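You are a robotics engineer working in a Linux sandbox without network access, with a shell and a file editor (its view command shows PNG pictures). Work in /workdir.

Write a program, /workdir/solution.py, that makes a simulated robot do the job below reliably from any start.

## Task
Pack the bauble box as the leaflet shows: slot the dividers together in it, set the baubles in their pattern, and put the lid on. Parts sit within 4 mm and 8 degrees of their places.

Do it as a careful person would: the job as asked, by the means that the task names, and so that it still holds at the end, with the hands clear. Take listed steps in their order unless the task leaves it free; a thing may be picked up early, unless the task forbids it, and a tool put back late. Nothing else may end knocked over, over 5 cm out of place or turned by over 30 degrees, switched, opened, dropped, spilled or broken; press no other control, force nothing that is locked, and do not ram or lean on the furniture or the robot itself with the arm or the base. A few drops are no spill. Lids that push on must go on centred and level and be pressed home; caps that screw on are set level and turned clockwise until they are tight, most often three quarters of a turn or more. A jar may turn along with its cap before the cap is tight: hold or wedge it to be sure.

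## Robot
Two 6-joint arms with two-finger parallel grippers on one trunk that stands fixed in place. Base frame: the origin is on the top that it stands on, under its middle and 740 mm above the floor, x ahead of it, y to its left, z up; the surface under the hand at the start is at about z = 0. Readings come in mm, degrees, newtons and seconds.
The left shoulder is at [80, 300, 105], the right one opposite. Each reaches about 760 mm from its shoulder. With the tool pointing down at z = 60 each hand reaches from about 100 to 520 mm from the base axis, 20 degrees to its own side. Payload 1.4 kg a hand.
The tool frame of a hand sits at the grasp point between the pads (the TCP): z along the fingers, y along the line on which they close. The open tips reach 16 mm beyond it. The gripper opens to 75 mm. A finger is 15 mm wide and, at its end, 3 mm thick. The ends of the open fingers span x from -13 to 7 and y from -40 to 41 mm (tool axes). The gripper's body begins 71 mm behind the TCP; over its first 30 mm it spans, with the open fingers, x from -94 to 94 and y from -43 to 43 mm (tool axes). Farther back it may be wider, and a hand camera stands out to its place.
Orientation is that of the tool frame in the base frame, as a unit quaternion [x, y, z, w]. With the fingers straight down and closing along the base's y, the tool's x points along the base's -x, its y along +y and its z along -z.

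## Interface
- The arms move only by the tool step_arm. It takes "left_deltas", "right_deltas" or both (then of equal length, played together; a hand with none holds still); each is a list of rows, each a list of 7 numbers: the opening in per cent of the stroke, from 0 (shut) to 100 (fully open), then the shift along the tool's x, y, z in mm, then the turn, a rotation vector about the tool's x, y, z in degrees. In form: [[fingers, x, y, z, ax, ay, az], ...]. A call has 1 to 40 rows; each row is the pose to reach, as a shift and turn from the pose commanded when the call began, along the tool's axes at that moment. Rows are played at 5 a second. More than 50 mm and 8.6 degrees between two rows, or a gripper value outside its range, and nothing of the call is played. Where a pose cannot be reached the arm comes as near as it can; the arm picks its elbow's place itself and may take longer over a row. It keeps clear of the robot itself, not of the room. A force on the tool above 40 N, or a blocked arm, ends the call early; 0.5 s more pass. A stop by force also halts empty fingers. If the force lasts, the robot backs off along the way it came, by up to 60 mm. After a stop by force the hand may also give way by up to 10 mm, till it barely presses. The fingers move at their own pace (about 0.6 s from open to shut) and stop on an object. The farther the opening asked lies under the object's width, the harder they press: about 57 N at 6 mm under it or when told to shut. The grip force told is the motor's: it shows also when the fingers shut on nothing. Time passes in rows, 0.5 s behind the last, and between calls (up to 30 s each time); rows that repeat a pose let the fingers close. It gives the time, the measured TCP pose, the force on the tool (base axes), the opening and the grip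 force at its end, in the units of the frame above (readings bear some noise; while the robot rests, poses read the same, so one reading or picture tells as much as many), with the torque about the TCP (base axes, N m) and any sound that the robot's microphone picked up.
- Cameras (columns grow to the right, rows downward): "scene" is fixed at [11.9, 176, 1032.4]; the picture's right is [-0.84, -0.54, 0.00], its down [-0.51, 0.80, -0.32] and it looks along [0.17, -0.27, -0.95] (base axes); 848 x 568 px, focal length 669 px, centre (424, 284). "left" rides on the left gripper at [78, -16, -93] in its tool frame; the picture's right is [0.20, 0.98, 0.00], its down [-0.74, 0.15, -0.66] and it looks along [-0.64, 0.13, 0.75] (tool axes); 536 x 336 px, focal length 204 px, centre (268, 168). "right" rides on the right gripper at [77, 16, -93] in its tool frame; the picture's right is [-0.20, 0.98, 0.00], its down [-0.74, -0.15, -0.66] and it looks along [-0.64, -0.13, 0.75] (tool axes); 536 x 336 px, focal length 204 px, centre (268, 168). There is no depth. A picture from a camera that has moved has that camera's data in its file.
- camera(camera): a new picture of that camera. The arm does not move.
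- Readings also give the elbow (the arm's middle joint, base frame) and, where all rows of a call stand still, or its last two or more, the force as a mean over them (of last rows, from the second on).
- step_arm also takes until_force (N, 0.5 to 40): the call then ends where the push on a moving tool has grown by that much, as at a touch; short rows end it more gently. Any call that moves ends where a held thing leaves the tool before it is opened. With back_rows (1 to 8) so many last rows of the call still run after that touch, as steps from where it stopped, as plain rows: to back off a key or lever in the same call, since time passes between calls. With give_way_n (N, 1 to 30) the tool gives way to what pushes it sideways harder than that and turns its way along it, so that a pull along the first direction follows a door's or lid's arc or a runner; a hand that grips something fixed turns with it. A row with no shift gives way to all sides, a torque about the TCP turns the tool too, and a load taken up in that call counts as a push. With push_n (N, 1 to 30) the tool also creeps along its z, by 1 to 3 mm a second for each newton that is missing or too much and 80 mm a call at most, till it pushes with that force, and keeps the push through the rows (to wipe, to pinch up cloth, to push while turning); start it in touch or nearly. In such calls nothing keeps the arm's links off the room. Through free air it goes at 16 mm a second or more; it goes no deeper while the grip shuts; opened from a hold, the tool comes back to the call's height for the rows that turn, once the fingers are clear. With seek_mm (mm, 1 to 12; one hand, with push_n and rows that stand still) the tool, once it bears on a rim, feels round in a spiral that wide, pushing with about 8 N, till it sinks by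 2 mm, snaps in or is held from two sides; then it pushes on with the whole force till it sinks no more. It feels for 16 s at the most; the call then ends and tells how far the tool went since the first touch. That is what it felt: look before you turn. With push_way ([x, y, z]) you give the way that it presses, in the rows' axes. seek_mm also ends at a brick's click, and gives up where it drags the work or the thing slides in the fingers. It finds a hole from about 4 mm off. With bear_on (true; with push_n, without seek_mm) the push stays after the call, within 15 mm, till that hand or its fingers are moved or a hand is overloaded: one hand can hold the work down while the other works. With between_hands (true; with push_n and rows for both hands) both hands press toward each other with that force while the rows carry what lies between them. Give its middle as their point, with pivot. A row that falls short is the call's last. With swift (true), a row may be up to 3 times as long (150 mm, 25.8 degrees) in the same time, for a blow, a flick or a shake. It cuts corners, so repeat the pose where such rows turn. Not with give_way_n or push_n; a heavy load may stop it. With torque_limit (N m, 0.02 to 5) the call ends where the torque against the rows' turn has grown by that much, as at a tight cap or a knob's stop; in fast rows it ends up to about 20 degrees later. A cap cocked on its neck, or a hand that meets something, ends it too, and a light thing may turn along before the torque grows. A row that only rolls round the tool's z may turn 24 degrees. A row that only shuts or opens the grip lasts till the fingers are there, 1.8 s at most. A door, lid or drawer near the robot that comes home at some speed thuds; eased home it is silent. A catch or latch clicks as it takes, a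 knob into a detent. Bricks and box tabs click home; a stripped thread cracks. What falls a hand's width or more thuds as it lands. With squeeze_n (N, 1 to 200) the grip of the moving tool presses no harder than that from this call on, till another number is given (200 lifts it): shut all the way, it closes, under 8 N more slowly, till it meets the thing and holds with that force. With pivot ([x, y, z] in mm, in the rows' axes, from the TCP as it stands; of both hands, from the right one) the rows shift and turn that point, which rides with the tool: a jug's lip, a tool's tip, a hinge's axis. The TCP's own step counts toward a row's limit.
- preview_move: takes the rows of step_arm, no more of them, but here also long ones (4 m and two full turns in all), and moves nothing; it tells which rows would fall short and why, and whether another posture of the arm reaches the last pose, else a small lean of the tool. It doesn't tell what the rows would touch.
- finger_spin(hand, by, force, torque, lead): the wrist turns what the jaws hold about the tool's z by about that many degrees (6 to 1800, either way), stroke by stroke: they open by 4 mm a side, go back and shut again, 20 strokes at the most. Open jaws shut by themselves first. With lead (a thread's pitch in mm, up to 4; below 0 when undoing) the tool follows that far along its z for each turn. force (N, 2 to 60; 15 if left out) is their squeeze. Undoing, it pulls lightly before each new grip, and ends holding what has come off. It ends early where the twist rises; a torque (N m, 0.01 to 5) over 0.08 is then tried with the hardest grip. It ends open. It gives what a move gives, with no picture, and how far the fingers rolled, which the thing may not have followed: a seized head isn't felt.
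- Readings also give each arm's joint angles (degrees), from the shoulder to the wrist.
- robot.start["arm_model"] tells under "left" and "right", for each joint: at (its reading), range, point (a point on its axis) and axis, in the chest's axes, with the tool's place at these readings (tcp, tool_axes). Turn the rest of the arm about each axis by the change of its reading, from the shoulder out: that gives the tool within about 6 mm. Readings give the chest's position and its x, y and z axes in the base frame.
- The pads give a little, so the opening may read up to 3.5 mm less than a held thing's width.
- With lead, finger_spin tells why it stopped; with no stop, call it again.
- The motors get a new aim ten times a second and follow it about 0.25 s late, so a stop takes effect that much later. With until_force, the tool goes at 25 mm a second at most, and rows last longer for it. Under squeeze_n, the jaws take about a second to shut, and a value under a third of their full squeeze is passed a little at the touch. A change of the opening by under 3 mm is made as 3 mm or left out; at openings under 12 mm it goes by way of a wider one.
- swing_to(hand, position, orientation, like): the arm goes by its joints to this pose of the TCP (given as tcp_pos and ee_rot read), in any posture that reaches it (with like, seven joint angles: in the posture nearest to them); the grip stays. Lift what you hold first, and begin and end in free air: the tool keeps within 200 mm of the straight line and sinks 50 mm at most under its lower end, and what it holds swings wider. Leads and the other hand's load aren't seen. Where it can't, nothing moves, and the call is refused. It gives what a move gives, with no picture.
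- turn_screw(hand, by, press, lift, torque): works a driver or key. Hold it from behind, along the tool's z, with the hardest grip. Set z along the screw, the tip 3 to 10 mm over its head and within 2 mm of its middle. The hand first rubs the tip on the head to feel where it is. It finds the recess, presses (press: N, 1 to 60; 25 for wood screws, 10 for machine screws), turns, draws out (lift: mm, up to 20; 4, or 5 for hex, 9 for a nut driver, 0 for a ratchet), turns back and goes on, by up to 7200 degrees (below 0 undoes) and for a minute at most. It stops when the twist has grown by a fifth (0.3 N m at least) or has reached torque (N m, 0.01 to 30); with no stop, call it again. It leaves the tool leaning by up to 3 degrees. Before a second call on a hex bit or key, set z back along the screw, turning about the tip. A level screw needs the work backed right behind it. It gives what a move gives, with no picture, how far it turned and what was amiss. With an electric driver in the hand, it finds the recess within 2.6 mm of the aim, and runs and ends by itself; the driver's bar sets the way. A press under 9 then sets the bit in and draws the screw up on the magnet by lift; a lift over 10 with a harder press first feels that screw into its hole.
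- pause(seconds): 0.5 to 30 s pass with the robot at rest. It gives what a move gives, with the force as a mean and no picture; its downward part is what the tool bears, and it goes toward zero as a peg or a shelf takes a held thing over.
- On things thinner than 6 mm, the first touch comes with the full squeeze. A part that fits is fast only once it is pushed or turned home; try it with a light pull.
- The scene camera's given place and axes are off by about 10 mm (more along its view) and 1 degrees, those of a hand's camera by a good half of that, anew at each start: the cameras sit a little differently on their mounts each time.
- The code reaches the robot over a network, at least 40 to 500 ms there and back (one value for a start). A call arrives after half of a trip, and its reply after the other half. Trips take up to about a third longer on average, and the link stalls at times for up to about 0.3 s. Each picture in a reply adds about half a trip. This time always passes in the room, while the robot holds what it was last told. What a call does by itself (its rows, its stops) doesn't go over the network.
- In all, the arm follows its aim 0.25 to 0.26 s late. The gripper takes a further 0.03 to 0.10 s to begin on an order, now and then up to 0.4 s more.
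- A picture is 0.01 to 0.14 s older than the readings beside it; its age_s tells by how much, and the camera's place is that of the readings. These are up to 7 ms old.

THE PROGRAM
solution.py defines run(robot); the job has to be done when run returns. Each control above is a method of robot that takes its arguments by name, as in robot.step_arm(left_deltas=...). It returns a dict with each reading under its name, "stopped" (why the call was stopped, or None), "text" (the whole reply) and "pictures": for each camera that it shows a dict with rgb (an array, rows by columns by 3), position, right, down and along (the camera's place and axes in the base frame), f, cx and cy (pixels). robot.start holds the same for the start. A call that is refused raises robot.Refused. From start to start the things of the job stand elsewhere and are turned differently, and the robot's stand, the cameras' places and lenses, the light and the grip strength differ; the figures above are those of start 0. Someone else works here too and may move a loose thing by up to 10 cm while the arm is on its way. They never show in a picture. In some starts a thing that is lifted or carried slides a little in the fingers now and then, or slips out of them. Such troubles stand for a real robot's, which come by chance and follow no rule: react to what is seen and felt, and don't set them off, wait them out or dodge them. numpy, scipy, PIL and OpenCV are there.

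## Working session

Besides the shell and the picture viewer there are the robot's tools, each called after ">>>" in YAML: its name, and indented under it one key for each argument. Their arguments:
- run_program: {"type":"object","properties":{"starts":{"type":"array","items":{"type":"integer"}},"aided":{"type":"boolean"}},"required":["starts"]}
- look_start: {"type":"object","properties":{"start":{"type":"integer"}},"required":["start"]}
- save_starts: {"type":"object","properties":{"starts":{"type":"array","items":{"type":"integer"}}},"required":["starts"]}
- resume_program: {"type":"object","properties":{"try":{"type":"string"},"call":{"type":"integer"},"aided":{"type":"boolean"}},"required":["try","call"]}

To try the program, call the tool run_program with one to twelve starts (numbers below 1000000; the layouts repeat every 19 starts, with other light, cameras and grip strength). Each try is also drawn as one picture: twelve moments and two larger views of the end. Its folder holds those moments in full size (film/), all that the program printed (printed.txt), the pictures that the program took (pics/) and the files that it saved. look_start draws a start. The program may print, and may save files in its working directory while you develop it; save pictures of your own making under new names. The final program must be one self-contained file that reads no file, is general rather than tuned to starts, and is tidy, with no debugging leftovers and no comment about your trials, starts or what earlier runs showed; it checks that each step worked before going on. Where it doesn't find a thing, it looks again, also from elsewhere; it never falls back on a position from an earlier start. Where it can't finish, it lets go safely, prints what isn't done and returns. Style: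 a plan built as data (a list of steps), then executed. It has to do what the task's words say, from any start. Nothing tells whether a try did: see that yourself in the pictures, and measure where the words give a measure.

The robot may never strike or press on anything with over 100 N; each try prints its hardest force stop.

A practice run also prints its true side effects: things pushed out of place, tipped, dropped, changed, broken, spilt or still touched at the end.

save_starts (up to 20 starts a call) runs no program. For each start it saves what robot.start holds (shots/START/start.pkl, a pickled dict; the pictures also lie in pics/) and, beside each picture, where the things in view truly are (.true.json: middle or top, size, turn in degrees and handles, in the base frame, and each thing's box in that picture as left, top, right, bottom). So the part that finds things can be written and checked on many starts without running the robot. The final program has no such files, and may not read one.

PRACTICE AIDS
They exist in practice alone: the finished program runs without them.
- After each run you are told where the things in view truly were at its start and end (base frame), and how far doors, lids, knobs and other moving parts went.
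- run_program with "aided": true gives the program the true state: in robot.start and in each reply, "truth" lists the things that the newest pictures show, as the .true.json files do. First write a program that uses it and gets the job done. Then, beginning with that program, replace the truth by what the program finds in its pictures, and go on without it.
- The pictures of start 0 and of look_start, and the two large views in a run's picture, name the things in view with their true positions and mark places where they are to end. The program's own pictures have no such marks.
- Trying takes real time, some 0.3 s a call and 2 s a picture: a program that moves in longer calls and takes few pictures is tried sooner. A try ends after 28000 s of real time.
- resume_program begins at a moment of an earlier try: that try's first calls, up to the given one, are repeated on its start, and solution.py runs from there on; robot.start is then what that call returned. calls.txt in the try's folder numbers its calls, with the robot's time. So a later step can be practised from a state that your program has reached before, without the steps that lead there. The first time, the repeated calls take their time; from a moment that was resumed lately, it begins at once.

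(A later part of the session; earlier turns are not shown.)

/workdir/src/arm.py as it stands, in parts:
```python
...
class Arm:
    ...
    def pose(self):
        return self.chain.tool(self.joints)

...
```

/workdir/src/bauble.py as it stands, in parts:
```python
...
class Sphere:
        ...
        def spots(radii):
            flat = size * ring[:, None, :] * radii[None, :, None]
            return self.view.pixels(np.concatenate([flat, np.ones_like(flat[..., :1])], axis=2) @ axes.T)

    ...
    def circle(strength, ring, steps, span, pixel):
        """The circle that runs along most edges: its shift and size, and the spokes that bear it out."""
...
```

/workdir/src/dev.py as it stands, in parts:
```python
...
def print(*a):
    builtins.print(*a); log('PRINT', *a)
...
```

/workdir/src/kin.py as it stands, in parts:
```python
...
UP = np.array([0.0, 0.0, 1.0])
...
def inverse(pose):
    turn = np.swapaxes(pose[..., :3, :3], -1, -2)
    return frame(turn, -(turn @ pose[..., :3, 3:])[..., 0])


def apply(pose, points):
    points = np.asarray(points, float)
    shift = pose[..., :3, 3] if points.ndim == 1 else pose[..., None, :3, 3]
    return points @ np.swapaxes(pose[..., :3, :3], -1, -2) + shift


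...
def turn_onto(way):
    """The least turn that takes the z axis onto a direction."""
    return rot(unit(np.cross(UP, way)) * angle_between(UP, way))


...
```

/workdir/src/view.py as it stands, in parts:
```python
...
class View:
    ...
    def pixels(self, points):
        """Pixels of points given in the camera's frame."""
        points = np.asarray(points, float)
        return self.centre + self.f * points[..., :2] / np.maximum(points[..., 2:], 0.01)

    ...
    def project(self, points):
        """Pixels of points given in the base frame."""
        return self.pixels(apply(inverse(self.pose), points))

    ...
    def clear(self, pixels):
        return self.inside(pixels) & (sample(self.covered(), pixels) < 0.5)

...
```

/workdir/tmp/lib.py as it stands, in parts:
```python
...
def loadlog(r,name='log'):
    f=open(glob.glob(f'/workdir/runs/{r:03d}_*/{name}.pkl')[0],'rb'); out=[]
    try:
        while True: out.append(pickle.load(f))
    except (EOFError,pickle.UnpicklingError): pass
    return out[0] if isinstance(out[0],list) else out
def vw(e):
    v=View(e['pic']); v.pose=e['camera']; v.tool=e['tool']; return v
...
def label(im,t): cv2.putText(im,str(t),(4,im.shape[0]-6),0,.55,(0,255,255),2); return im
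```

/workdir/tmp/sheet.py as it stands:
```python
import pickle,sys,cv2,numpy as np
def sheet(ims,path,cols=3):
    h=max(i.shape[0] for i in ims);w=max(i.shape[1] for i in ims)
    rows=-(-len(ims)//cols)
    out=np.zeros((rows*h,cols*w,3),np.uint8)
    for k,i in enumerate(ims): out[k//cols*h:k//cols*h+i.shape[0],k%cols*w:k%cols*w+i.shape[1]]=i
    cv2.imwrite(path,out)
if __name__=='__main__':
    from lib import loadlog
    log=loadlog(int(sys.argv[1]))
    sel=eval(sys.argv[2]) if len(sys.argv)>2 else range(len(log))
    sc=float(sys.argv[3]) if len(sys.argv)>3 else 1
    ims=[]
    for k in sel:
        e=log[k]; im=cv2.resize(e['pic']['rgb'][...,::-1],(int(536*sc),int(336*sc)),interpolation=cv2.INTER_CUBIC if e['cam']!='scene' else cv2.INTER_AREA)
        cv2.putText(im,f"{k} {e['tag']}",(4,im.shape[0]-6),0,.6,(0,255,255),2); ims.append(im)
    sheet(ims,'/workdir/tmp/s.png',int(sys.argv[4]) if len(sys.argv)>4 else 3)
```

```bash
cd /workdir && mv runs/012_start0 runs/912_start0; cut -c1-230 runs/012_start8/dev.txt | grep -v "line slide_home" | head -330
```

```text
  50.9 #23 p8     box [350.6 143.5   0.4] yaw 87.3 tilt 0.2 lanes 0.6 ([350.0, 145.0, 27.0], -93.0)
  50.9 #23 p8     box [350.9 144.9  -0.3] yaw 87.4 tilt 0.1 lanes 1.5 ([350.0, 145.0, 27.0], -93.0)
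  50.9 #23 p8     box [350.5 144.2   0.2] yaw 87.5 tilt 0.0 lanes 1.3 ([350.0, 145.0, 27.0], -93.0)
  50.9 #23 p8     box [349.9 144.3  -0.2] yaw 87.6 tilt 0.0 lanes 1.8 ([350.0, 145.0, 27.0], -93.0)
  50.9 #23 p8     box [350.1 144.4  -0. ] yaw 87.5 tilt 0.0 lanes 1.4 ([350.0, 145.0, 27.0], -93.0)
  50.9 #23 p8     box [350.2 144.3  -0.3] yaw 87.5 tilt 0.1 lanes 1.8 ([350.0, 145.0, 27.0], -93.0)
  50.9 #23 p8     box [350.7 144.1   0.1] yaw 87.5 tilt 0.0 lanes 1.3 ([350.0, 145.0, 27.0], -93.0)
  50.9 #23 p8     box [350.6 144.9   0.1] yaw 87.4 tilt 0.1 lanes 1.7 ([350.0, 145.0, 27.0], -93.0)
  62.9 #25 p9     box [350.8 142.3  -0.1] yaw 87.3 tilt 0.1 lanes 1.2 ([350.0, 145.0, 27.0], -93.0)
  62.9 #25 p9 known the red divider [454.  355.4   6. ] | est-true [-1.  -5.6  0. ] tilt 0/0 dyaw 0.2
  62.9 #25 p9 known the red divider [406.  363.7   6. ] | est-true [-1.  -0.3  0. ] tilt 0/0 dyaw 0.1
  62.9 #25 p9 known the green divider [ 461.8 -115.4    6. ] | est-true [1.8 4.6 0. ] tilt 0/0 dyaw 0.1
  62.9 #25 p9 known the pink lid [265.5 399.6  14.8] | est-true [-1.5  3.5 -1.2] tilt 0/0 dyaw 0.7
  62.9 #25 p9 known the green divider [ 413.2 -122.6    6. ] | est-true [ 1.2 -2.6  0. ] tilt 0/0 dyaw 0.2
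  62.9 #25 p9 known the silver bauble [ 165.4 -154.2   18.1] | est-true [ 1.4 -2.2  0.1] tilt 0/0
  62.9 #25 p9 known the gold bauble [166.9 -83.3  17.7] | est-true [ 0.9 -2.3 -0.3] tilt 0/0
  62.9 #25 p9 known the gold bauble [292.4 -57.6  30.1] | est-true [ 0.4 -1.6  0.1] tilt 0/0
  62.9 #25 p9 known the gold bauble [ 355.3 -185.4   29.9] | est-true [ 1.3 -1.4 -0.1] tilt 0/0
  62.9 #25 p9 known the red bauble [354.8 -57.9  29.9] | est-true [ 0.8 -1.9 -0.1] tilt 0/0
  62.9 #25 p9 known the red bauble [ 293.2 -122.    29.8] | est-true [ 1.2 -2.  -0.2] tilt 0/0
  62.9 #25 p9 known the red bauble [ 292.8 -186.    29.8] | est-true [ 0.8 -2.  -0.2] tilt 0/0
  62.9 #25 p9 known the gold bauble [134.9  -8.9  17.9] | est-true [-0.1 -1.9 -0.1] tilt 0/0
  62.9 #25 p9 known the red bauble [ 355.  -123.1   29.7] | est-true [ 1.  -3.1 -0.3] tilt 0/0
  62.9 #25 p9 leaflet 499.4664686836783 left edge 748.0
  82.2 #28 p10     refit True [408.2 362.4   6. ] | est-true [ 1.2 -1.6  0. ] tilt 0/0 dyaw 0.4 
  82.2 #28 p10   inspect the red divider True [408.2 362.4   6. ] | est-true [ 1.2 -1.6  0. ] tilt 0/0 dyaw 0.4
  87.9 #30 p11     refit False [408.2 362.4   6. ] | est-true [ 1.2 -1.6  0. ] tilt 0/0 dyaw 0.4 
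  91.1 #31 p11       line come_down z 59 miss [-0.7  0.6  0.5] [ 0.1 -0.2  0. ] F [-0.4 -0.1  2.5]
  94.1 #33 p11       line come_down z 45 miss [-0.6 -0.   0.1] [-0.4  0.2  0.1] F [-0.4  0.2  2. ]
  94.1 #33 p11      down [-0.6 -0.   0.1]
  95.3 #35 p12     held open 1.6 [-11.6  -0.   38.6] | est-true [ 0.3 -1.6  0. ] tilt 0/0 dyaw 0.3 fit [ 1.  -1.5 -0.3  1.2  0.9  3. ] sup 0.86 [ 7  0 25  0  0 22]
  98.7 #36 p12   pick None left the red divider cost 3 rel 0 open 1.6 [-15.7  20.8  85.7  75.6  90.3  71.8]
 105.7 #39 p13     held open 1.6 [-11.6  -0.   38.6] | est-true [-0.5 -0.6 -0.8] tilt 1/1 dyaw 0.1 fit [ 0.3 -0.4 -0.1  0.4  0.5  2.3] sup 0.98 [10  0 25  0  0 24]
 105.7 #39 p13     box [350.5 144.7  -0.4] yaw 87.4 tilt 0.1 lanes 1.6 ([350.0, 145.0, 27.0], -93.0)
 105.7 #39 p13   over True [ 31.3  20.8  85.   74.9  89.1 -61.6]
 124.2 #50 p13       press [373.5 154.6  41.8] after [374.  154.9  42.5]
 124.2 #50 p13   slide_home True
 131.5 #54 p14     box [349.9 143.9   0. ] yaw 87.4 tilt 0.2 lanes 1.6 ([350.0, 145.0, 27.0], -93.0)
 131.5 #54 p14   sits True (array([-0.6, -0.8]), np.float64(1.0)) SLOT| est-true [0.5 0.8 0. ] tilt 0/0 dyaw 0.0
 131.5 #54 p14 STEP red divider in the first guides True
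 136.5 #57 p15     refit True [456.3 360.2   6. ] | est-true [ 1.3 -0.8  0. ] tilt 0/0 dyaw 0.2 
 136.5 #57 p15   inspect the red divider True [456.3 360.2   6. ] | est-true [ 1.3 -0.8  0. ] tilt 0/0 dyaw 0.2
 142.6 #59 p16     refit False [456.3 360.2   6. ] | est-true [ 1.3 -0.8  0. ] tilt 0/0 dyaw 0.2 
 145.8 #60 p16       line come_down z 59 miss [-0.3 -0.   0.6] [ 0.  -0.   0.2] F [ 1.5 -0.5  1.1]
 147.7 #61 p16       line come_down z 45 miss [-0.2 -0.1  0.4] [ 0.1 -0.   0.1] F [-1.1  0.2  1. ]
 147.7 #61 p16      down [-0.2 -0.1  0.4]
 148.9 #63 p17     held open 1.6 [-11.2  -0.   39.7] | est-true [ 0.8 -0.7 -0. ] tilt 0/0 dyaw 0.1 fit [-0.2  0.4 -0.  -0.6  0.1  1.4] sup 0.48 [ 6  0 25  0  0  0]
 152.3 #64 p17   pick None left the red divider cost 3 rel 0 open 1.6 [-13.5  31.7  70.1  79.7  90.4  73.6]
 159.3 #67 p18     held open 1.6 [-11.2  -0.   39.7] | est-true [-0.3 -0.9 -0.4] tilt 0/1 dyaw 0.4 fit [ 0.3 -0.6 -0.1  0.   0.5  2.3] sup 0.94 [10  0 25  0  0 25]
 159.3 #67 p18     box [350.3 144.8  -0.3] yaw 87.3 tilt 0.1 lanes 1.6 ([350.0, 145.0, 27.0], -93.0)
 159.3 #67 p18   over True [ 34.9  11.5  96.7  72.9  88.9 -57.7]
 172.9 #74 p18       press [326.5 156.7  42.8] after [326.8 157.3  43.6]
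 172.9 #74 p18   slide_home True
 179.3 #78 p19     box [349.4 144.7  -0.5] yaw 87.4 tilt 0.4 lanes 1.6 ([349.0, 145.0, 27.0], -93.0)
 179.3 #78 p19   sits True (array([0.4, 0.3]), np.float64(1.0)) SLOT| est-true [-0.5  0.2  0. ] tilt 0/0 dyaw -0.0
 179.3 #78 p19 STEP red divider in the second guides True
 184.6 #81 p20     refit True [ 412.4 -121.7    6. ] | est-true [ 0.4 -1.7  0. ] tilt 0/0 dyaw 0.5 
 184.6 #81 p20   inspect the green divider True [ 412.4 -121.7    6. ] | est-true [ 0.4 -1.7  0. ] tilt 0/0 dyaw 0.5
 190.0 #83 p21     refit False [ 412.4 -121.7    6. ] | est-true [ 0.4 -1.7  0. ] tilt 0/0 dyaw 0.5 
 193.2 #84 p21       line come_down z 57 miss [-0.6  1.5 -4.7] [ 0.   0.3 -0.3] F [ 5.5 -4.4  0.7]
 197.6 #87 p21       line come_down z 43 miss [-1.1  1.6 -4. ] [ 0.2  0.4 -0.2] F [ 2.5 -3.   0.3]
 200.0 #89 p21      down [-0.9  0.9 -2.9]
 201.7 #91 p22     held open 1.6 [18.1  0.  29.6] | est-true [-0.5 -1.8  0. ] tilt 0/0 dyaw 0.5 fit None sup 0.37 [ 0 42  9  0  0  0]
 205.1 #92 p22   pick None left the green divider cost 10 rel 35 open 1.6 [ 45.8  50.2  41.9  62.1  65.9 -37.9]
 208.8 #94 p23     held open 1.6 [18.1  0.  29.6] | est-true [ 1.4 -1.3  1.1] tilt 0/1 dyaw 0.2 fit [-0.   0.7 -0.1  1.2 -0.4  2.5] sup 0.78 [ 0 60  6  5  9  3]
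 208.8 #94 p23     box [350.1 142.9   1.8] yaw 87.0 tilt 0.7 lanes 1.6 ([349.0, 145.0, 27.0], -93.0)
 208.8 #94 p23   over True [ 37.7  -4.  117.2  38.5 108.3  30.3]
 224.6 #103 p23       press [345.5 121.1  37.7] after [346.2 120.9  38.8]
 224.6 #103 p23   slide_home True
 232.5 #107 p24     box [347.8 144.5  -0. ] yaw 87.0 tilt 0.3 lanes 1.6 ([348.0, 145.0, 27.0], -93.0)
 232.5 #107 p24   sits True (array([-0.7, -0.5]), np.float64(0.9215686274509803)) SLOT| est-true [-0.2 -0.5  0. ] tilt 0/0 dyaw 0.0
 232.5 #107 p24 STEP green divider in the first notches True
 243.3 #111 p25     refit True [ 460.7 -121.4    6. ] | est-true [ 0.7 -1.4  0. ] tilt 0/0 dyaw 0.1 
 243.3 #111 p25   inspect the green divider True [ 460.7 -121.4    6. ] | est-true [ 0.7 -1.4  0. ] tilt 0/0 dyaw 0.1
 253.9 #114 p26     refit False [ 460.7 -121.4    6. ] | est-true [ 0.7 -1.4  0. ] tilt 0/0 dyaw 0.1 
 257.1 #115 p26       line come_down z 55 miss [-1.8 -0.9 -3.3] [0.3 0.  0. ] F [ 9.9 -6.8  1.2]
 262.5 #119 p26       line come_down z 41 miss [-1.  -0.2  1.1] [ 0.1  0.  -0.1] F [-1.   1.3  0.7]
 264.9 #121 p26      down [-0.4 -0.5  1.1]
 266.6 #123 p27     held open 1.6 [27.   0.  24.2] | est-true [ 0.3 -1.4  0. ] tilt 0/0 dyaw 0.1 fit None sup 0.33 [ 1 25  0  4  0  0]
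 270.1 #124 p27   pick None left the green divider cost 19 rel 45 open 1.6 [ 40.1  54.1  38.6  55.2  56.5 -39.5]
 273.9 #126 p28     held open 1.6 [27.   0.  24.2] | est-true [ 1.1 -1.2 -1. ] tilt 0/1 dyaw 0.3 fit [ 0.2 -0.2 -0.   0.9 -0.7  1.4] sup 0.76 [ 8 60  1  4  8  2]
 273.9 #126 p28     box [348.5 143.7   0.4] yaw 86.9 tilt 0.3 lanes 1.6 ([348.0, 145.0, 27.0], -93.0)
 273.9 #126 p28   over True [ 31.8 -16.3 131.8  25.  109.5  22. ]
 287.2 #133 p28       press [351.5 166.8  39.4] after [352.5 166.4  40.2]
 287.2 #133 p28   slide_home True
 294.8 #137 p29     box [346.9 144.   -0.3] yaw 87.4 tilt 0.2 lanes 1.6 ([348.0, 145.0, 27.0], -93.0)
 294.8 #137 p29   sits True (array([2. , 1.4]), np.float64(0.9411764705882353)) SLOT| est-true [0.2 1.5 0. ] tilt 0/0 dyaw -0.0
 294.8 #137 p29 STEP green divider in the second notches True
 301.9 #140 p30     refit True [ 163.8 -152.6   18.3] | est-true [-0.2 -0.6  0.3] tilt 0/0 raw 1 ev 0.82 (np.True_, np.float64(1.0), np.float64(1.0), 0.8)
 301.9 #140 p30   inspect the silver bauble True [ 163.8 -152.6   18.3] | est-true [-0.2 -0.6  0.3] tilt 0/0
 307.9 #142 p31     refit True [ 164.1 -152.4   18.2] | est-true [ 0.1 -0.4  0.2] tilt 0/0 raw 2 ev 1.74 (np.True_, np.float64(1.0), np.float64(0.73), 0.51)
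 311.4 #143 p31       line come_down z 66 miss [-1.3  0.5 -1. ] [ 0.   0.2 -0. ] F [ 0.7 -0.7  2.6]
 316.8 #147 p31       line come_down z 52 miss [-0.3  0.7  1.4] [ 0.   0.1 -0. ] F [-0.6  0.   1.4]
 319.2 #149 p31      down [-0.1 -0.2  0.4]
 320.9 #151 p32     held open 7.9 [10.2  0.4 34.9] | est-true [0.6 0.2 1.2] tilt 0/0 
 324.4 #152 p32   pick None left the silver bauble cost 0 rel 20 open 7.9 [77.  34.3 60.4 65.1 87.7 -2.4]
 327.8 #154 p33     held open 7.9 [10.4  0.2 34.4] | est-true [-0.1  0.2  2.5] tilt 1/1 
 327.8 #154 p33     box [348.3 144.    1.4] yaw 87.3 tilt 0.2 lanes 1.6 ([348.0, 145.0, 27.0], -93.0)
 327.8 #154 p33   over True [ 28.2   2.3 103.4  55.5  88.6  -4.2]
 330.4 #155 p33       line come_down z 102 miss [-0.7  0.9 -0.9] [ 0.1  0.6 -0.3] F [-0.6  0.2  1.5]
 334.9 #158 p33       line come_down z 70 miss [-0.7  0.4 -0.8] [0.1 0.3 0.1] F [-0.3  0.   2.5]
 336.5 #159 p33       line come_down z 60 miss [ 0.1 -0.1 -1.1] [ 0.   0.4 -0.2] F [0.8 0.9 1.9]
 337.7 #160 p33      down [-0.1  0.  -0.5]
 343.5 #164 p34     box [346.6 143.7   0.1] yaw 87.6 tilt 0.2 lanes 1.6 ([348.0, 145.0, 27.0], -93.0)
 343.5 #164 p34     refit True [346.6 143.7  22. ] | est-true [-2.4  2.2 -1.2] tilt 54/0 raw 54 ev 1.21 (np.False_, np.float64(1.0), np.float64(0.33), 0.49)
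 347.7 #166 p35     box [347.7 144.   -0.5] yaw 87.4 tilt 0.1 lanes 1.6 ([348.0, 145.0, 27.0], -93.0)
 347.7 #166 p35     refit True [346.6 143.7  22. ] | est-true [-2.4 -0.3  0. ] tilt 0/0 raw 4 ev 2.12 (np.False_, np.float64(0.65), np.float64(0.79), 0.3)
 347.7 #166 p35   sits True (array([-0.4,  1.1,  0.5]), np.float64(3.833052197764601)) SLOT| est-true [-1.  1.  0.] tilt 0/0
 347.7 #166 p35 STEP silver bauble in the middle True
 353.3 #168 p36     refit True [291.9 -55.9  30.2] | est-true [-0.1  0.1  0.2] tilt 0/0 raw 4 ev 0.66 (np.True_, np.float64(1.0), np.float64(1.0), 1.0)
 353.3 #168 p36   inspect the gold bauble True [291.9 -55.9  30.2] | est-true [-0.1  0.1  0.2] tilt 0/0
 359.3 #170 p37     refit True [292.  -57.   30.1] | est-true [ 0.  -1.   0.1] tilt 0/0 raw 6 ev 0.97 (np.True_, np.float64(1.0), np.float64(1.0), 1.0)
 362.3 #171 p37       line come_down z 78 miss [-0.3  0.2 -1.3] [-0.1  0.1 -0.2] F [0.  0.5 1.8]
 364.1 #172 p37       line come_down z 64 miss [-0.5 -0.4 -0.5] [ 0.2 -0.1 -0.1] F [-2.1  1.8  0.9]
 364.1 #172 p37      down [-0.5 -0.4 -0.5]
 365.8 #174 p38     held open 8.0 [ 9.9  0.3 34.9] | est-true [-0.6 -0.4  1.6] tilt 0/1 
 369.1 #175 p38   pick None left the gold bauble cost 0 rel 21 open 8.0 [56.8 24.2 76.1 60.  87.7 -2.6]
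 371.7 #177 p39     held open 8.0 [10.2  0.2 34.8] | est-true [-0.4 -0.7  0.8] tilt 0/1 
 371.7 #177 p39     box [347.7 143.7   0.3] yaw 87.3 tilt 0.2 lanes 1.6 ([348.0, 145.0, 27.0], -93.0)
 371.7 #177 p39   over True [ 20.2  -1.6 107.7  54.8  88.8  -2. ]
 374.4 #178 p39       line come_down z 101 miss [-0.9  0.  -0.9] [0.2 0.3 0.2] F [-3.3  0.3 -0.7]
 377.6 #180 p39       line come_down z 69 miss [-0.3 -0.1 -1.2] [0.2 0.5 0.2] F [-0.1  0.3  1.2]
 379.2 #181 p39       line come_down z 59 miss [-0.2  0.3 -0. ] [-0.   0.5 -0.3] F [-1.   0.4  3.4]
 379.2 #181 p39      down [-0.2  0.3 -0. ]
 385.7 #185 p40     box [347.2 143.3   0.2] yaw 87.5 tilt 0.2 lanes 1.6 ([348.0, 145.0, 27.0], -93.0)
 385.7 #185 p40     refit True [349.3 190.3  22. ] | est-true [-1.4 -1.8 -0.3] tilt 24/0 raw 24 ev 0.71 (np.False_, np.float64(1.0), np.float64(0.47), 0.92)
 389.8 #187 p41     box [346.7 143.5  -0.2] yaw 87.3 tilt 0.2 lanes 1.6 ([348.0, 145.0, 27.0], -93.0)
 389.8 #187 p41     refit True [349.3 190.3  22. ] | est-true [-0.7 -0.7  0. ] tilt 0/0 raw 9 ev 1.31 (np.False_, np.float64(0.55), np.float64(0.82), 0.5)
 389.8 #187 p41   sits True (array([-0.2, -0.3,  0.2]), np.float64(8.522679542027673)) SLOT| est-true [0.5 0.9 0. ] tilt 0/0
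 389.8 #187 p41 STEP gold bauble at the first side True
 393.8 #189 p42     refit True [134.6  -6.8  17.8] | est-true [-0.4  0.2 -0.2] tilt 0/0 raw 3 ev 0.36 (np.True_, np.float64(1.0), np.float64(1.0), 1.0)
 393.8 #189 p42   inspect the gold bauble True [134.6  -6.8  17.8] | est-true [-0.4  0.2 -0.2] tilt 0/0
 397.9 #191 p43     refit True [134.9  -7.6  18.1] | est-true [-0.1 -0.6  0.1] tilt 0/0 raw 5 ev 0.80 (np.True_, np.float64(1.0), np.float64(1.0), 1.0)
 401.3 #192 p43       line come_down z 66 miss [-0.4  0.1 -1.2] [-0.1 -0.1 -0.1] F [ 0.8 -0.9  2.1]
 403.1 #193 p43       line come_down z 52 miss [-0.7  0.2 -0.2] [ 0.1  0.1 -0. ] F [-0.4 -0.2  0.9]
 403.1 #193 p43      down [-0.7  0.2 -0.2]
 404.6 #195 p44     held open 7.9 [10.5  0.3 34.9] | est-true [ 0.3 -0.2  0.5] tilt 0/1 
 408.1 #196 p44   pick None left the gold bauble cost 0 rel 21 open 7.8 [ 76.9  -0.2 105.3  55.   91.    6.9]
 411.1 #198 p45     held open 7.8 [11.  -0.  35.6] | est-true [-0.4 -0.4 -0.1] tilt 1/1 
 411.1 #198 p45     box [347.2 144.1  -0.5] yaw 87.3 tilt 0.3 lanes 1.6 ([348.0, 145.0, 27.0], -93.0)
 411.1 #198 p45   over True [ 32.5  -6.6 112.2  55.6  89.   -0. ]
 413.7 #199 p45       line come_down z 102 miss [0.5 0.4 2.7] [-0.  -0.4 -0.1] F [ 1.1 -1.4  1.9]
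 419.3 #203 p45       line come_down z 70 miss [-0.4 -0.4 -0.4] [ 0.2  0.2 -0. ] F [0.  0.1 1.8]
 421.0 #204 p45       line come_down z 60 miss [-0.   0.5  0.5] [-0.1  0.3 -0. ] F [1.  0.7 1.7]
 421.0 #204 p45      down [-0.   0.5  0.5]
 427.8 #208 p46     box [346.6 144.3  -0.3] yaw 87.6 tilt 0.3 lanes 1.6 ([348.0, 145.0, 27.0], -93.0)
 427.8 #208 p46     refit True [299.7 146.3  22. ] | est-true [-0.6  1.7 -1.3] tilt 55/0 raw 55 ev 0.84 (np.False_, np.float64(1.0), np.float64(0.38), 0.94)
 432.0 #210 p47     box [348.1 144.4   0.2] yaw 87.3 tilt 0.1 lanes 1.6 ([348.0, 145.0, 27.0], -93.0)
 432.0 #210 p47     refit True [300.8 145.2  22.2] | est-true [ 0.5  0.5 -1. ] tilt 51/0 raw 51 ev 1.67 (np.True_, np.float64(0.65), np.float64(0.79), 0.75)
 432.0 #210 p47   sits False (array([-1.4,  0.3, -0. ]), np.float64(51.495850532503674)) SLOT| est-true [1.1 0.5 0. ] tilt 0/0
 432.0 #210 p47 PRINT gold bauble at the second side: the gold bauble at the second side doesn't sit right
 435.4 #212 p48     refit True [300.8 145.2  22.2] | est-true [ 0.4  0.5 -1. ] tilt 51/0 raw 51 ev 2.36 (np.False_, np.float64(1.0), np.float64(0.53), 0.94)
< truncated lines 153-167 >
....1] F [2.6 6.8 4. ]
 478.3 #232 p52       line come_down z 68 miss [ 5.1 12.  28.3] [ 0.2 -5.1 -0.2] F [0.6 2.3 7.7]
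 484.8 #236 p52       line come_down z 58 miss [ 5.8 12.8 36.8] [ 0.4 -5.8 -0.2] F [-0.2 -1.8 11.1]
 487.2 #238 p52      down [ 5.3 13.1 36.9]
 491.2 #241 p53     held open 7.8 [11.5  0.2 33.2] | est-true [-0.6 -2.8  2.1] tilt 0/3 
 491.2 #241 p53     box [348.7 144.3   0.2] yaw 87.2 tilt 0.1 lanes 1.6 ([348.0, 146.0, 27.0], -93.0)
 491.2 #241 p53   over True [63.  42.8 48.1 64.4 91.5  5.5]
 493.8 #242 p53       line come_down z 100 miss [-0.2 -0.6 -3.1] [ 0.   0.7 -0. ] F [2.2 5.8 2.5]
 498.3 #245 p53       line come_down z 68 miss [ 5.6 11.9 26.6] [-0.5 -4.8  0.1] F [2.3 4.4 8.7]
 504.8 #249 p53       line come_down z 58 miss [ 7.6 14.9 34.6] [-0.4 -6.4  0.1] F [-0.8 -1.4  9.3]
 507.3 #251 p53      down [ 7.5 15.  33.9]
 511.4 #254 p54     held open 7.6 [16.6 -0.3 34. ] | est-true [ 0.1 -0.1 -0.7] tilt 0/20 
 511.4 #254 p54     box [347.8 145.2  -0.4] yaw 87.2 tilt 0.1 lanes 1.6 ([348.0, 146.0, 27.0], -93.0)
 511.4 #254 p54   over True [63.  42.6 48.1 64.2 91.5  5.5]
 514.0 #255 p54       line come_down z 102 miss [ 0.1 -3.  -2.9] [0.2 0.7 0.4] F [1.7 2.5 2.6]
 519.6 #259 p54       line come_down z 70 miss [ 4.4  9.2 14.1] [-0.3 -3.3  0.3] F [2.5 5.1 3.5]
 525.7 #263 p54       line come_down z 60 miss [ 8.3 17.3 17.9] [-0.6 -5.4  0. ] F [-1.3 -2.   4.8]
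 528.2 #265 p54      down [ 8.  17.5 17.4]
 532.4 #268 p55     held open 7.8 [18.2 -1.9 22.4] | est-true [ 5.7  7.  -6. ] tilt 0/86 
 532.4 #268 p55     box [348.5 145.6  -0.3] yaw 87.4 tilt 0.1 lanes 1.6 ([348.0, 146.0, 27.0], -93.0)
 535.4 #270 p56     held open 7.8 [20.9 -1.3 17.4] | est-true [ 2.2  3.5 -3.3] tilt 0/86 
 535.4 #270 p56     box [348.3 145.4  -0.3] yaw 87.4 tilt 0.1 lanes 1.6 ([348.0, 146.0, 27.0], -93.0)
 535.4 #270 p56   over True [ 61.6  48.6  39.3  69.1  78.2 -23.1]
 538.1 #271 p56       line come_down z 89 miss [-0.5 -3.5 -6.1] [-0.3  1.   0.5] F [3.9 5.8 1.4]
 541.3 #273 p56       line come_down z 57 miss [ 0.8  3.6 19.4] [ 0.7 -1.8 -0.3] F [2.6 4.4 6.8]
 547.6 #277 p56       line come_down z 47 miss [ 2.   6.9 27.1] [ 1.2 -3.4 -0.7] F [0.5 1.8 8.4]
 550.0 #279 p56      down [ 2.3  7.3 26.9]
 555.2 #282 p57     held open 7.7 [21.4 -0.9 12.4] | est-true [ 3.6 -0.2 -2.7] tilt 0/96 
 558.6 #283 p57       line come_down z 52 miss [-0.7 -2.5 -1.9] [0.2 0.9 0.2] F [1.  0.4 1.6]
 564.1 #287 p57       line come_down z 38 miss [-0.3 -2.5 -1.7] [0.1 0.7 0.1] F [ 0.4 -0.3  1.5]
 565.3 #288 p57      down [-0.1 -0.6  0.4]
 569.3 #290 p57   put_down None
 569.3 #290 p57 PRINT gold bauble at the second side: the gold bauble at the second side doesn't go in
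 572.5 #292 p58     refit True [159.3 -90.8  17.6] | est-true [ 2.3 -3.5  1.3] tilt 57/90 raw 57 ev 0.62 (np.True_, np.float64(1.0), np.float64(0.95), 0.94)
 577.2 #294 p59     refit True [158.4 -90.5  17.7] | est-true [ 1.3 -2.7 -0.6] tilt 96/90 raw 96 ev 0.60 (np.True_, np.float64(1.0), np.float64(0.97), 1.0)
 577.2 #294 p59   inspect the gold bauble True [158.4 -90.5  17.7] | est-true [ 1.3 -2.7 -0.6] tilt 96/90
 582.5 #296 p60     dimple [229.9 -60.   30. ] [231.9 -59.   30. ]
 595.8 #300 p61     refit True [157.5 -87.4  18.4] | est-true [0.4 0.5 0.7] tilt 84/90 raw 84 ev 1.14 (np.True_, np.float64(1.0), np.float64(0.97), 0.98)
 595.8 #300 p61   pick EXC left the gold bauble cost 46 rel 46 open 49.8 [ 65.4   2.7 119.8  17.4  56.5 -31.2]
 595.8 #300 p61   relay EXC
 595.8 #300 p61 PRINT gold bauble at the second side: the gold bauble doesn't lie as it did
 601.3 #302 p62     refit True [157.4 -87.7  17.7] | est-true [ 0.3  0.2 -0. ] tilt 85/90 raw 85 ev 1.64 (np.True_, np.float64(1.0), np.float64(0.95), 0.95)
 601.3 #302 p62   inspect the gold bauble True [157.4 -87.7  17.7] | est-true [ 0.3  0.2 -0. ] tilt 85/90
 605.2 #304 p63     dimple [229.9 -60.   30. ] [228.9 -56.   30. ]
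 611.1 #306 p64     refit True [157.1 -87.3  18.9] | est-true [0.  0.6 1.3] tilt 83/90 raw 83 ev 2.05 (np.True_, np.float64(1.0), np.float64(0.98), 0.98)
 614.5 #307 p64       line come_down z 39 miss [-0.6  0.2 -1.1] [ 0.1  0.4 -0.4] F [0.1 0.7 1.2]
 616.3 #308 p64       line come_down z 25 miss [-0.5  0.1 -1.5] [ 0.3  0.4 -0.2] F [-1.2  0.6  1.6]
 618.8 #310 p64      down [-0.9  1.1 -0.8]
 620.5 #312 p65     held open 36.0 [-0.9  0.5  8.2] | est-true [1.7 0.3 1.9] tilt 83/90 
 623.9 #313 p65   pick None left the gold bauble cost 28 rel 34 open 36.0 [ 65.5   1.8 120.5  18.1  56.5 -31.6]
 628.0 #315 p66     held open 36.0 [-0.8  0.4  8.1] | est-true [-0.3  0.1  0.8] tilt 4/11 
 631.0 #316 p66       line come_down z 52 miss [-0.9  0.1 -1.5] [ 0.1 -0.  -0.2] F [0.1 0.8 2.2]
 635.3 #319 p66       line come_down z 38 miss [-0.3  0.1  0.5] [ 0.2  0.1 -0. ] F [-1.   0.   2.8]
 635.3 #319 p66      down [-0.3  0.1  0.5]
 639.2 #321 p66   put_down None
 639.2 #321 p66   relay True
 641.3 #323 p67     refit True [227.1 -55.5  30. ] | est-true [-0.9  0.5 -1. ] tilt 0/7 raw 4 ev 0.46 (np.True_, np.float64(1.0), np.float64(1.0), 1.0)
 641.3 #323 p67   inspect the gold bauble True [227.1 -55.5  30. ] | est-true [-0.9  0.5 -1. ] tilt 0/7
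 647.2 #325 p68     refit True [227.1 -57.   30. ] | est-true [-0.9 -1.  -1. ] tilt 0/7 raw 6 ev 0.81 (np.True_, np.float64(1.0), np.float64(1.0), 0.96)
 650.3 #326 p68       line come_down z 78 miss [ 0.6 -0.   0.6] [-0.1 -0.1 -0.1] F [-0.4 -0.1  1.6]
 652.1 #327 p68       line come_down z 64 miss [-0.3 -0.5 -0.3] [ 0.1 -0.1 -0.1] F [-0.9  2.1  0.3]
 652.1 #327 p68      down [-0.3 -0.5 -0.3]
 653.8 #329 p69     held open 7.8 [ 7.9  0.1 35.1] | est-true [-0.7  0.  -0.1] tilt 0/5 
 657.0 #330 p69   pick None left the gold bauble cost 11 rel 15 open 7.8 [65.  22.4 78.6 64.6 90.2  5.3]
 660.4 #332 p70     held open 7.8 [ 8.1  0.3 34.7] | est-true [0.3 0.8 0.1] tilt 0/5 
 660.4 #332 p70     box [347.8 146.   -0.6] yaw 87.2 tilt 0.3 lanes 1.6 ([348.0, 146.0, 27.0], -93.0)
 660.4 #332 p70   over True [ 31.3   1.  104.   71.3  74.7 -70.3]
 663.0 #333 p70       line come_down z 100 miss [ 0.3  0.7 -0.3] [ 0.1  0.2 -0.4] F [-0.3  0.9  1.3]
 665.1 #334 p70       line come_down z 68 miss [-1.4 -0.8 24.1] [-1.6 -0.9 -0. ] F [-0.3  1.5 20.5]
 671.4 #338 p70       line come_down z 58 miss [-0.1 -1.9 31.1] [-2.5 -1.3  0. ] F [-2.5  1.8 24. ]
 673.8 #340 p70      down [ 0.9 -3.2 31. ]
 678.2 #343 p71     held open 7.8 [ 8.4 -0.2 34.3] | est-true [-0.   0.1  0.6] tilt 0/6 
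 678.2 #343 p71     box [349.6 145.6  -0.4] yaw 87.3 tilt 0.1 lanes 1.6 ([349.0, 146.0, 27.0], -93.0)
 678.2 #343 p71   over True [ 31.5  -0.7 105.7  66.1  77.7 -50. ]
 680.9 #344 p71       line come_down z 100 miss [-0.7  0.1 -1.3] [ 0.3  0.2 -0.1] F [-0.9 -0.8  0.8]
 683.0 #345 p71       line come_down z 68 miss [-1.7 -0.7 24.4] [-1.1 -1.3 -0.3] F [-2.  -0.1 21. ]
 689.2 #349 p71       line come_down z 58 miss [-0.3 -2.3 31.2] [-2.1 -2.4  0.1] F [-2.8  2.7 24.4]
 691.6 #351 p71      down [ 1.  -3.4 31.3]
 696.3 #354 p72     held open 7.8 [ 8.6  0.1 34.1] | est-true [0.5 0.6 1.4] tilt 0/6 
 696.3 #354 p72     box [350.6 144.9  -0.1] yaw 87.2 tilt 0.1 lanes 1.6 ([351.0, 145.0, 27.0], -93.0)
 696.3 #354 p72   over True [ 31.3   2.3 102.6  73.9  74.2 -80.9]
 698.9 #355 p72       line come_down z 100 miss [ 0.1  0.3 -2.2] [ 0.2  0.2 -0.4] F [0.7 0.5 1.3]
 701.0 #356 p72       line come_down z 68 miss [-1.5  0.1 24.3] [-1.9 -0.4  0.2] F [-0.8  1.6 21.1]
 707.2 #360 p72       line come_down z 58 miss [-0.8 -0.4 31. ] [-2.7 -0.5  0.2] F [-2.2  0.8 25.2]
 709.6 #362 p72      down [ 0.4 -1.1 30.9]
 713.9 #365 p73     held open 7.8 [ 8.  -0.1 33.7] | est-true [1.  1.1 1.6] tilt 0/3 
 713.9 #365 p73     box [352.1 144.7   0.1] yaw 87.5 tilt 0.2 lanes 1.6 ([352.0, 144.0, 27.0], -93.0)
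 713.9 #365 p73   over True [ 31.4   3.5 101.3  76.9  74.  -91.2]
 716.5 #366 p73       line come_down z 100 miss [-1.1  0.  -2.4] [ 0.4  0.  -0. ] F [-0.2  0.1  1.1]
 719.7 #368 p73       line come_down z 68 miss [-0.4 -0.6 24.4] [-2.  -0.1 -0. ] F [-0.7  0.9 19.3]
 726.0 #372 p73       line come_down z 58 miss [ 0.2 -1.  31.1] [-2.8 -0.   0.2] F [-2.4  1.6 25.1]
 728.4 #374 p73      down [ 0.9 -1.4 31. ]
 734.4 #377 p74     held open 7.8 [ 7.4 -0.5 33.8] | est-true [-0.8  0.9  1.9] tilt 1/2 
 737.4 #378 p74       line come_down z 79 miss [-1.3  0.3 -0.8] [0.  0.1 0. ] F [-0.2  0.7  1.5]
 741.6 #381 p74       line come_down z 65 miss [-0.3 -0.3  2.1] [ 0.  -0.2 -0. ] F [ 1.3 -1.6  6. ]
 744.1 #383 p74      down [-0.3 -0.2  2. ]
 747.4 #385 p74   put_down None
 747.4 #385 p74 PRINT gold bauble at the second side: the gold bauble at the second side doesn't go in
 750.9 #387 p75     refit True [227.6 -57.4  29.8] | est-true [-0.4  0.6 -0.2] tilt 0/3 raw 3 ev 0.56 (np.True_, np.float64(1.0), np.float64(1.0), 0.94)
 750.9 #387 p75   inspect the gold bauble True [227.6 -57.4  29.8] | est-true [-0.4  0.6 -0.2] tilt 0/3
 756.3 #389 p76     refit True [228.5 -58.6  30.3] | est-true [ 0.5 -0.6  0.3] tilt 0/3 raw 2 ev 1.28 (np.True_, np.float64(1.0), np.float64(0.95), 0.97)
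 759.4 #390 p76       line come_down z 78 miss [-1.1  0.1 -1.5] [-0.   0.2 -0.1] F [0.8 0.4 1.6]
 763.6 #393 p76       line come_down z 64 miss [-0.4  0.2 -0.3] [-0.1  0.1  0. ] F [ 0.4 -1.1  2.1]
 763.6 #393 p76      down [-0.4  0.2 -0.3]
 765.4 #395 p77     held open 7.7 [12.6  0.6 35. ] | est-true [-0.2 -0.5 -0.1] tilt 0/0 
 768.5 #396 p77   pick None left the gold bauble cost 14 rel 25 open 7.7 [65.4 12.4 92.3 50.5 91.3  5.2]
 771.8 #398 p78     held open 7.7 [13.   0.5 34.5] | est-true [0.6 0.3 0.4] tilt 0/1 
 771.8 #398 p78     box [352.9 143.2  -0.1] yaw 87.7 tilt 0.4 lanes 1.6 ([353.0, 144.0, 27.0], -92.0)
 771.8 #398 p78   over True [ 34.7 -10.1 115.3  52.4  98.9  20.7]
 774.4 #399 p78       line come_down z 102 miss [-0.8  0.2 -2. ] [-0.1  0.5 -0. ] F [ 0.1 -0.1  0.9]
 776.4 #400 p78       line come_down z 70 miss [18.7 -5.9 12.7] [-0.2 -5.1 -0.8] F [1.4 0.2 4.7]
 782.4 #404 p78       line come_down z 60 miss [21.9 -8.5 16.1] [ 0.3 -6.3 -0.8] F [0.4 1.2 4. ]
 784.9 #406 p78      down [21.8 -8.4 15.8]
 789.7 #409 p79     held open 7.8 [17.3  3.4 22.7] | est-true [10.6 -0.4 -8.3] tilt 0/88 
 789.7 #409 p79     box [348.7 142.1  -0.2] yaw 87.6 tilt 0.4 lanes 1.6 ([349.0, 143.0, 27.0], -92.0)
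 789.7 #409 p79   over False [ 34.7  -9.3 114.9  52.2  98.6  20.9]
 793.4 #411 p80     held open 7.8 [20.7  2.1 15.2] | est-true [ 3.4 -4.  -2.1] tilt 0/88 
 796.7 #412 p80       line come_down z 67 miss [-1.9  1.6 -2.7] [-0.1  0.4 -0.1] F [-0.9  0.2  1.5]
 800.9 #415 p80       line come_down z 53 miss [-0.9  1.4 -1.3] [-0.1  0.4  0. ] F [-0.3 -0.8  3.1]
 803.3 #417 p80      down [ 0.1 -0.8  0.7]
 807.0 #419 p80   put_down None
 807.0 #419 p80 PRINT gold bauble at the second side: the gold bauble at the second side doesn't go in
 810.7 #421 p81     refit True [228.2 -54.9  29.8] | est-true [-0.7 -0.   1.6] tilt 55/93 raw 55 ev 0.66 (np.True_, np.float64(1.0), np.float64(0.98), 0.94)
 815.5 #423 p82     refit True [228.6 -55.2  30.2] | est-true [-0.2 -0.3  1.9] tilt 55/93 raw 55 ev 0.62 (np.True_, np.float64(1.0), np.float64(0.93), 0.95)
 815.5 #423 p82   inspect the gold bauble True [228.6 -55.2  30.2] | est-true [-0.2 -0.3  1.9] tilt 55/93
 821.2 #425 p83     dimple [ 230.6 -124.    30. ] [ 229.6 -121.    30. ]
 826.0 #427 p84     refit True [228.9 -55.2  29.9] | est-true [-1.9  2.6  2.7] tilt 21/93 raw 21 ev 0.72 (np.True_, np.float64(1.0), np.float64(0.95), 0.95)
 826.0 #427 p84   pick EXC left the gold bauble cost 18 rel 55 open 49.7 [64.2 38.5 60.1 81.9 88.7  4.5]
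 826.0 #427 p84   relay EXC
 826.0 #427 p84 PRINT gold bauble at the second side: the gold bauble doesn't lie as it did
 830.4 #429 p85     refit True [228.1 -54.6  29.8] | est-true [-0.7  0.3  1.6] tilt 54/93 raw 54 ev 1.30 (np.True_, np.float64(1.0), np.float64(1.0), 0.93)
 830.4 #429 p85   inspect the gold bauble True [228.1 -54.6  29.8] | est-true [-0.7  0.3  1.6] tilt 54/93
 834.8 #431 p86     dimple [ 230.6 -124.    30. ] [ 229.6 -121.    30. ]
 839.6 #433 p87     refit True [228.8 -54.2  30. ] | est-true [-0.   0.7  1.7] tilt 54/93 raw 54 ev 1.38 (np.True_, np.float64(1.0), np.float64(0.93), 0.95)
 842.6 #434 p87       line come_down z 53 miss [-0.9 -0.1  0.8] [ 0.   0.2 -0. ] F [0.7 0.9 0.2]
 845.5 #436 p87       line come_down z 39 miss [-0.6  0.4 -1. ] [0.  0.2 0. ] F [0.  0.3 1.1]
 848.1 #438 p87      down [-0.6  0.4 -0.4]
 849.8 #440 p88     held open 35.9 [-1.6  0.5  7.1] | est-true [ 0.6 -0.3  2.1] tilt 54/93 
 853.0 #441 p88   pick None left the gold bauble cost 18 rel 54 open 35.9 [64.3 38.4 60.9 81.1 88.8  4.1]
 856.7 #443 p89     held open 35.9 [-1.6  0.5  7. ] | est-true [-0.6  1.1  2.1] tilt 2/38 
 859.6 #444 p89       line come_down z 47 miss [-0.4  0.8 -2.8] [-0.   0.4 -0.1] F [-0.6 -0.3  0.7]
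 862.7 #446 p89       line come_down z 33 miss [ 0.8 -0.6  1.9] [-0.1 -0.3  0.1] F [-0.3  2.   4.1]
 865.1 #448 p89      down [-0.2 -0.9  1.9]
 869.4 #450 p89   put_down None
 869.4 #450 p89   relay True
 874.0 #452 p90     refit True [ 229.1 -120.7   29.9] | est-true [-0.4 -1.2 -0.6] tilt 31/33 raw 31 ev 0.70 (np.True_, np.float64(1.0), np.float64(1.0), 0.93)
 878.6 #454 p91     refit True [ 229.3 -120.6   30.4] | est-true [-0.3 -1.1 -0. ] tilt 31/33 raw 31 ev 1.36 (np.True_, np.float64(1.0), np.float64(0.93), 0.94)
 878.6 #454 p91   inspect the gold bauble True [ 229.3 -120.6   30.4] | est-true [-0.3 -1.1 -0. ] tilt 31/33
 883.8 #456 p92     refit True [ 228.9 -121.2   30.1] | est-true [-0.7 -1.6 -0.3] tilt 29/33 raw 29 ev 1.77 (np.True_, np.float64(1.0), np.float64(0.93), 0.96)
 886.8 #457 p92       line come_down z 53 miss [-0.4  0.8 -2.5] [ 0.   0.2 -0.1] F [ 2.9 -5.1  1.1]
 890.0 #459 p92       line come_down z 39 miss [-0.4  0.2  0.2] [0.2 0.  0.1] F [ 1.6 -3.8  1.8]
 890.0 #459 p92      down [-0.4  0.2  0.2]
 891.7 #461 p93     held open 35.8 [-0.9  0.6  8. ] | est-true [ 0.6 -1.3  1. ] tilt 29/33 
 894.9 #462 p93   pick None left the gold bauble cost 18 rel 39 open 35.9 [68.2 43.7 50.6 76.2 88.3 -1.7]
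 897.7 #464 p94     held open 35.9 [-0.6  0.6  7.5] | est-true [-0.   0.2  1.5] tilt 2/3 
 900.8 #465 p94       line come_down z 50 miss [ 0.6  0.6 -0.9] [-0.2  0.1 -0.1] F [-0.6 -0.3  0.5]
 904.0 #467 p94       line come_down z 36 miss [0.1 0.7 1.6] [-0.2  0.6 -0. ] F [ 0.  -0.2  4.1]
 906.4 #469 p94      down [ 0.4 -0.1  2. ]
 909.8 #471 p94   put_down None
 909.8 #471 p94   relay True
 914.3 #473 p95     refit True [ 230.6 -123.2   29.9] | est-true [-0.9 -1.  -0.3] tilt 18/1 raw 18 ev 0.58 (np.True_, np.float64(1.0), np.float64(1.0), 0.93)
 918.8 #475 p96     refit True [ 230.8 -123.1   30.6] | est-true [-0.2 -0.1  0.6] tilt 0/1 raw 7 ev 1.06 (np.True_, np.float64(1.0), np.float64(0.98), 0.94)
 918.8 #475 p96   inspect the gold bauble True [ 230.8 -123.1   30.6] | est-true [-0.2 -0.1  0.6] tilt 0/1
 923.3 #477 p97     refit True [ 230.3 -124.    30.1] | est-true [-0.7 -1.   0.1] tilt 0/1 raw 6 ev 1.58 (np.True_, np.float64(1.0), np.float64(1.0), 0.97)
```

```bash
cd /workdir/tmp && cat > t36.py <<'EOF'
from lib import *
L=loadlog(int(sys.argv[1])); col=sys.argv[3] if len(sys.argv)>3 else 'gold'
def crop(v,c,px=260,half=30):
    seen=apply(inverse(v.pose),c); d=np.linalg.norm(seen); ax=turn_onto(seen)
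    g=np.linspace(-half,half,px); spots=np.stack(np.meshgrid(g,g),axis=2)
    p=v.pixels(np.dstack([spots,np.full(spots.shape[:2],d)])@ax.T).astype(np.float32)
    im=cv2.remap(np.clip(v.rgb[...,::-1],0,255).astype(np.uint8),p,None,cv2.INTER_CUBIC)
    up=(UP@v.pose[:3,:3]@ax); u=21.5*up; u=u[:2]*d/(d+u[2])
    cv2.circle(im,tuple(np.int32((u+half)/(2*half)*px)),2,(255,0,0),-1)
    return im,d
ims=[]
for k in eval(sys.argv[2]):
    e=L[k-1]; v=vw(e)
    for t in e['truth']:
        if t['name']==col+' bauble':
            c=np.array(t['centre'])-[0,0,3*np.cos(np.radians(t['tilt']))]
            if np.linalg.norm(c-v.pose[:3,3])<215 and v.clear(v.project(c)):
                im,d=crop(v,c); ims.append(label(im,f"p{k} d{d:.0f} t{t['tilt']}"))
print(len(ims)); sheet(ims[:42],'s.png',7)
EOF
python3 t36.py 12 "[36,37,40,41,42,43,46,47,48,49,58,59,61,62,64,67,81,82,84,85,87,90,91,95,96]"
```

```text
29
```

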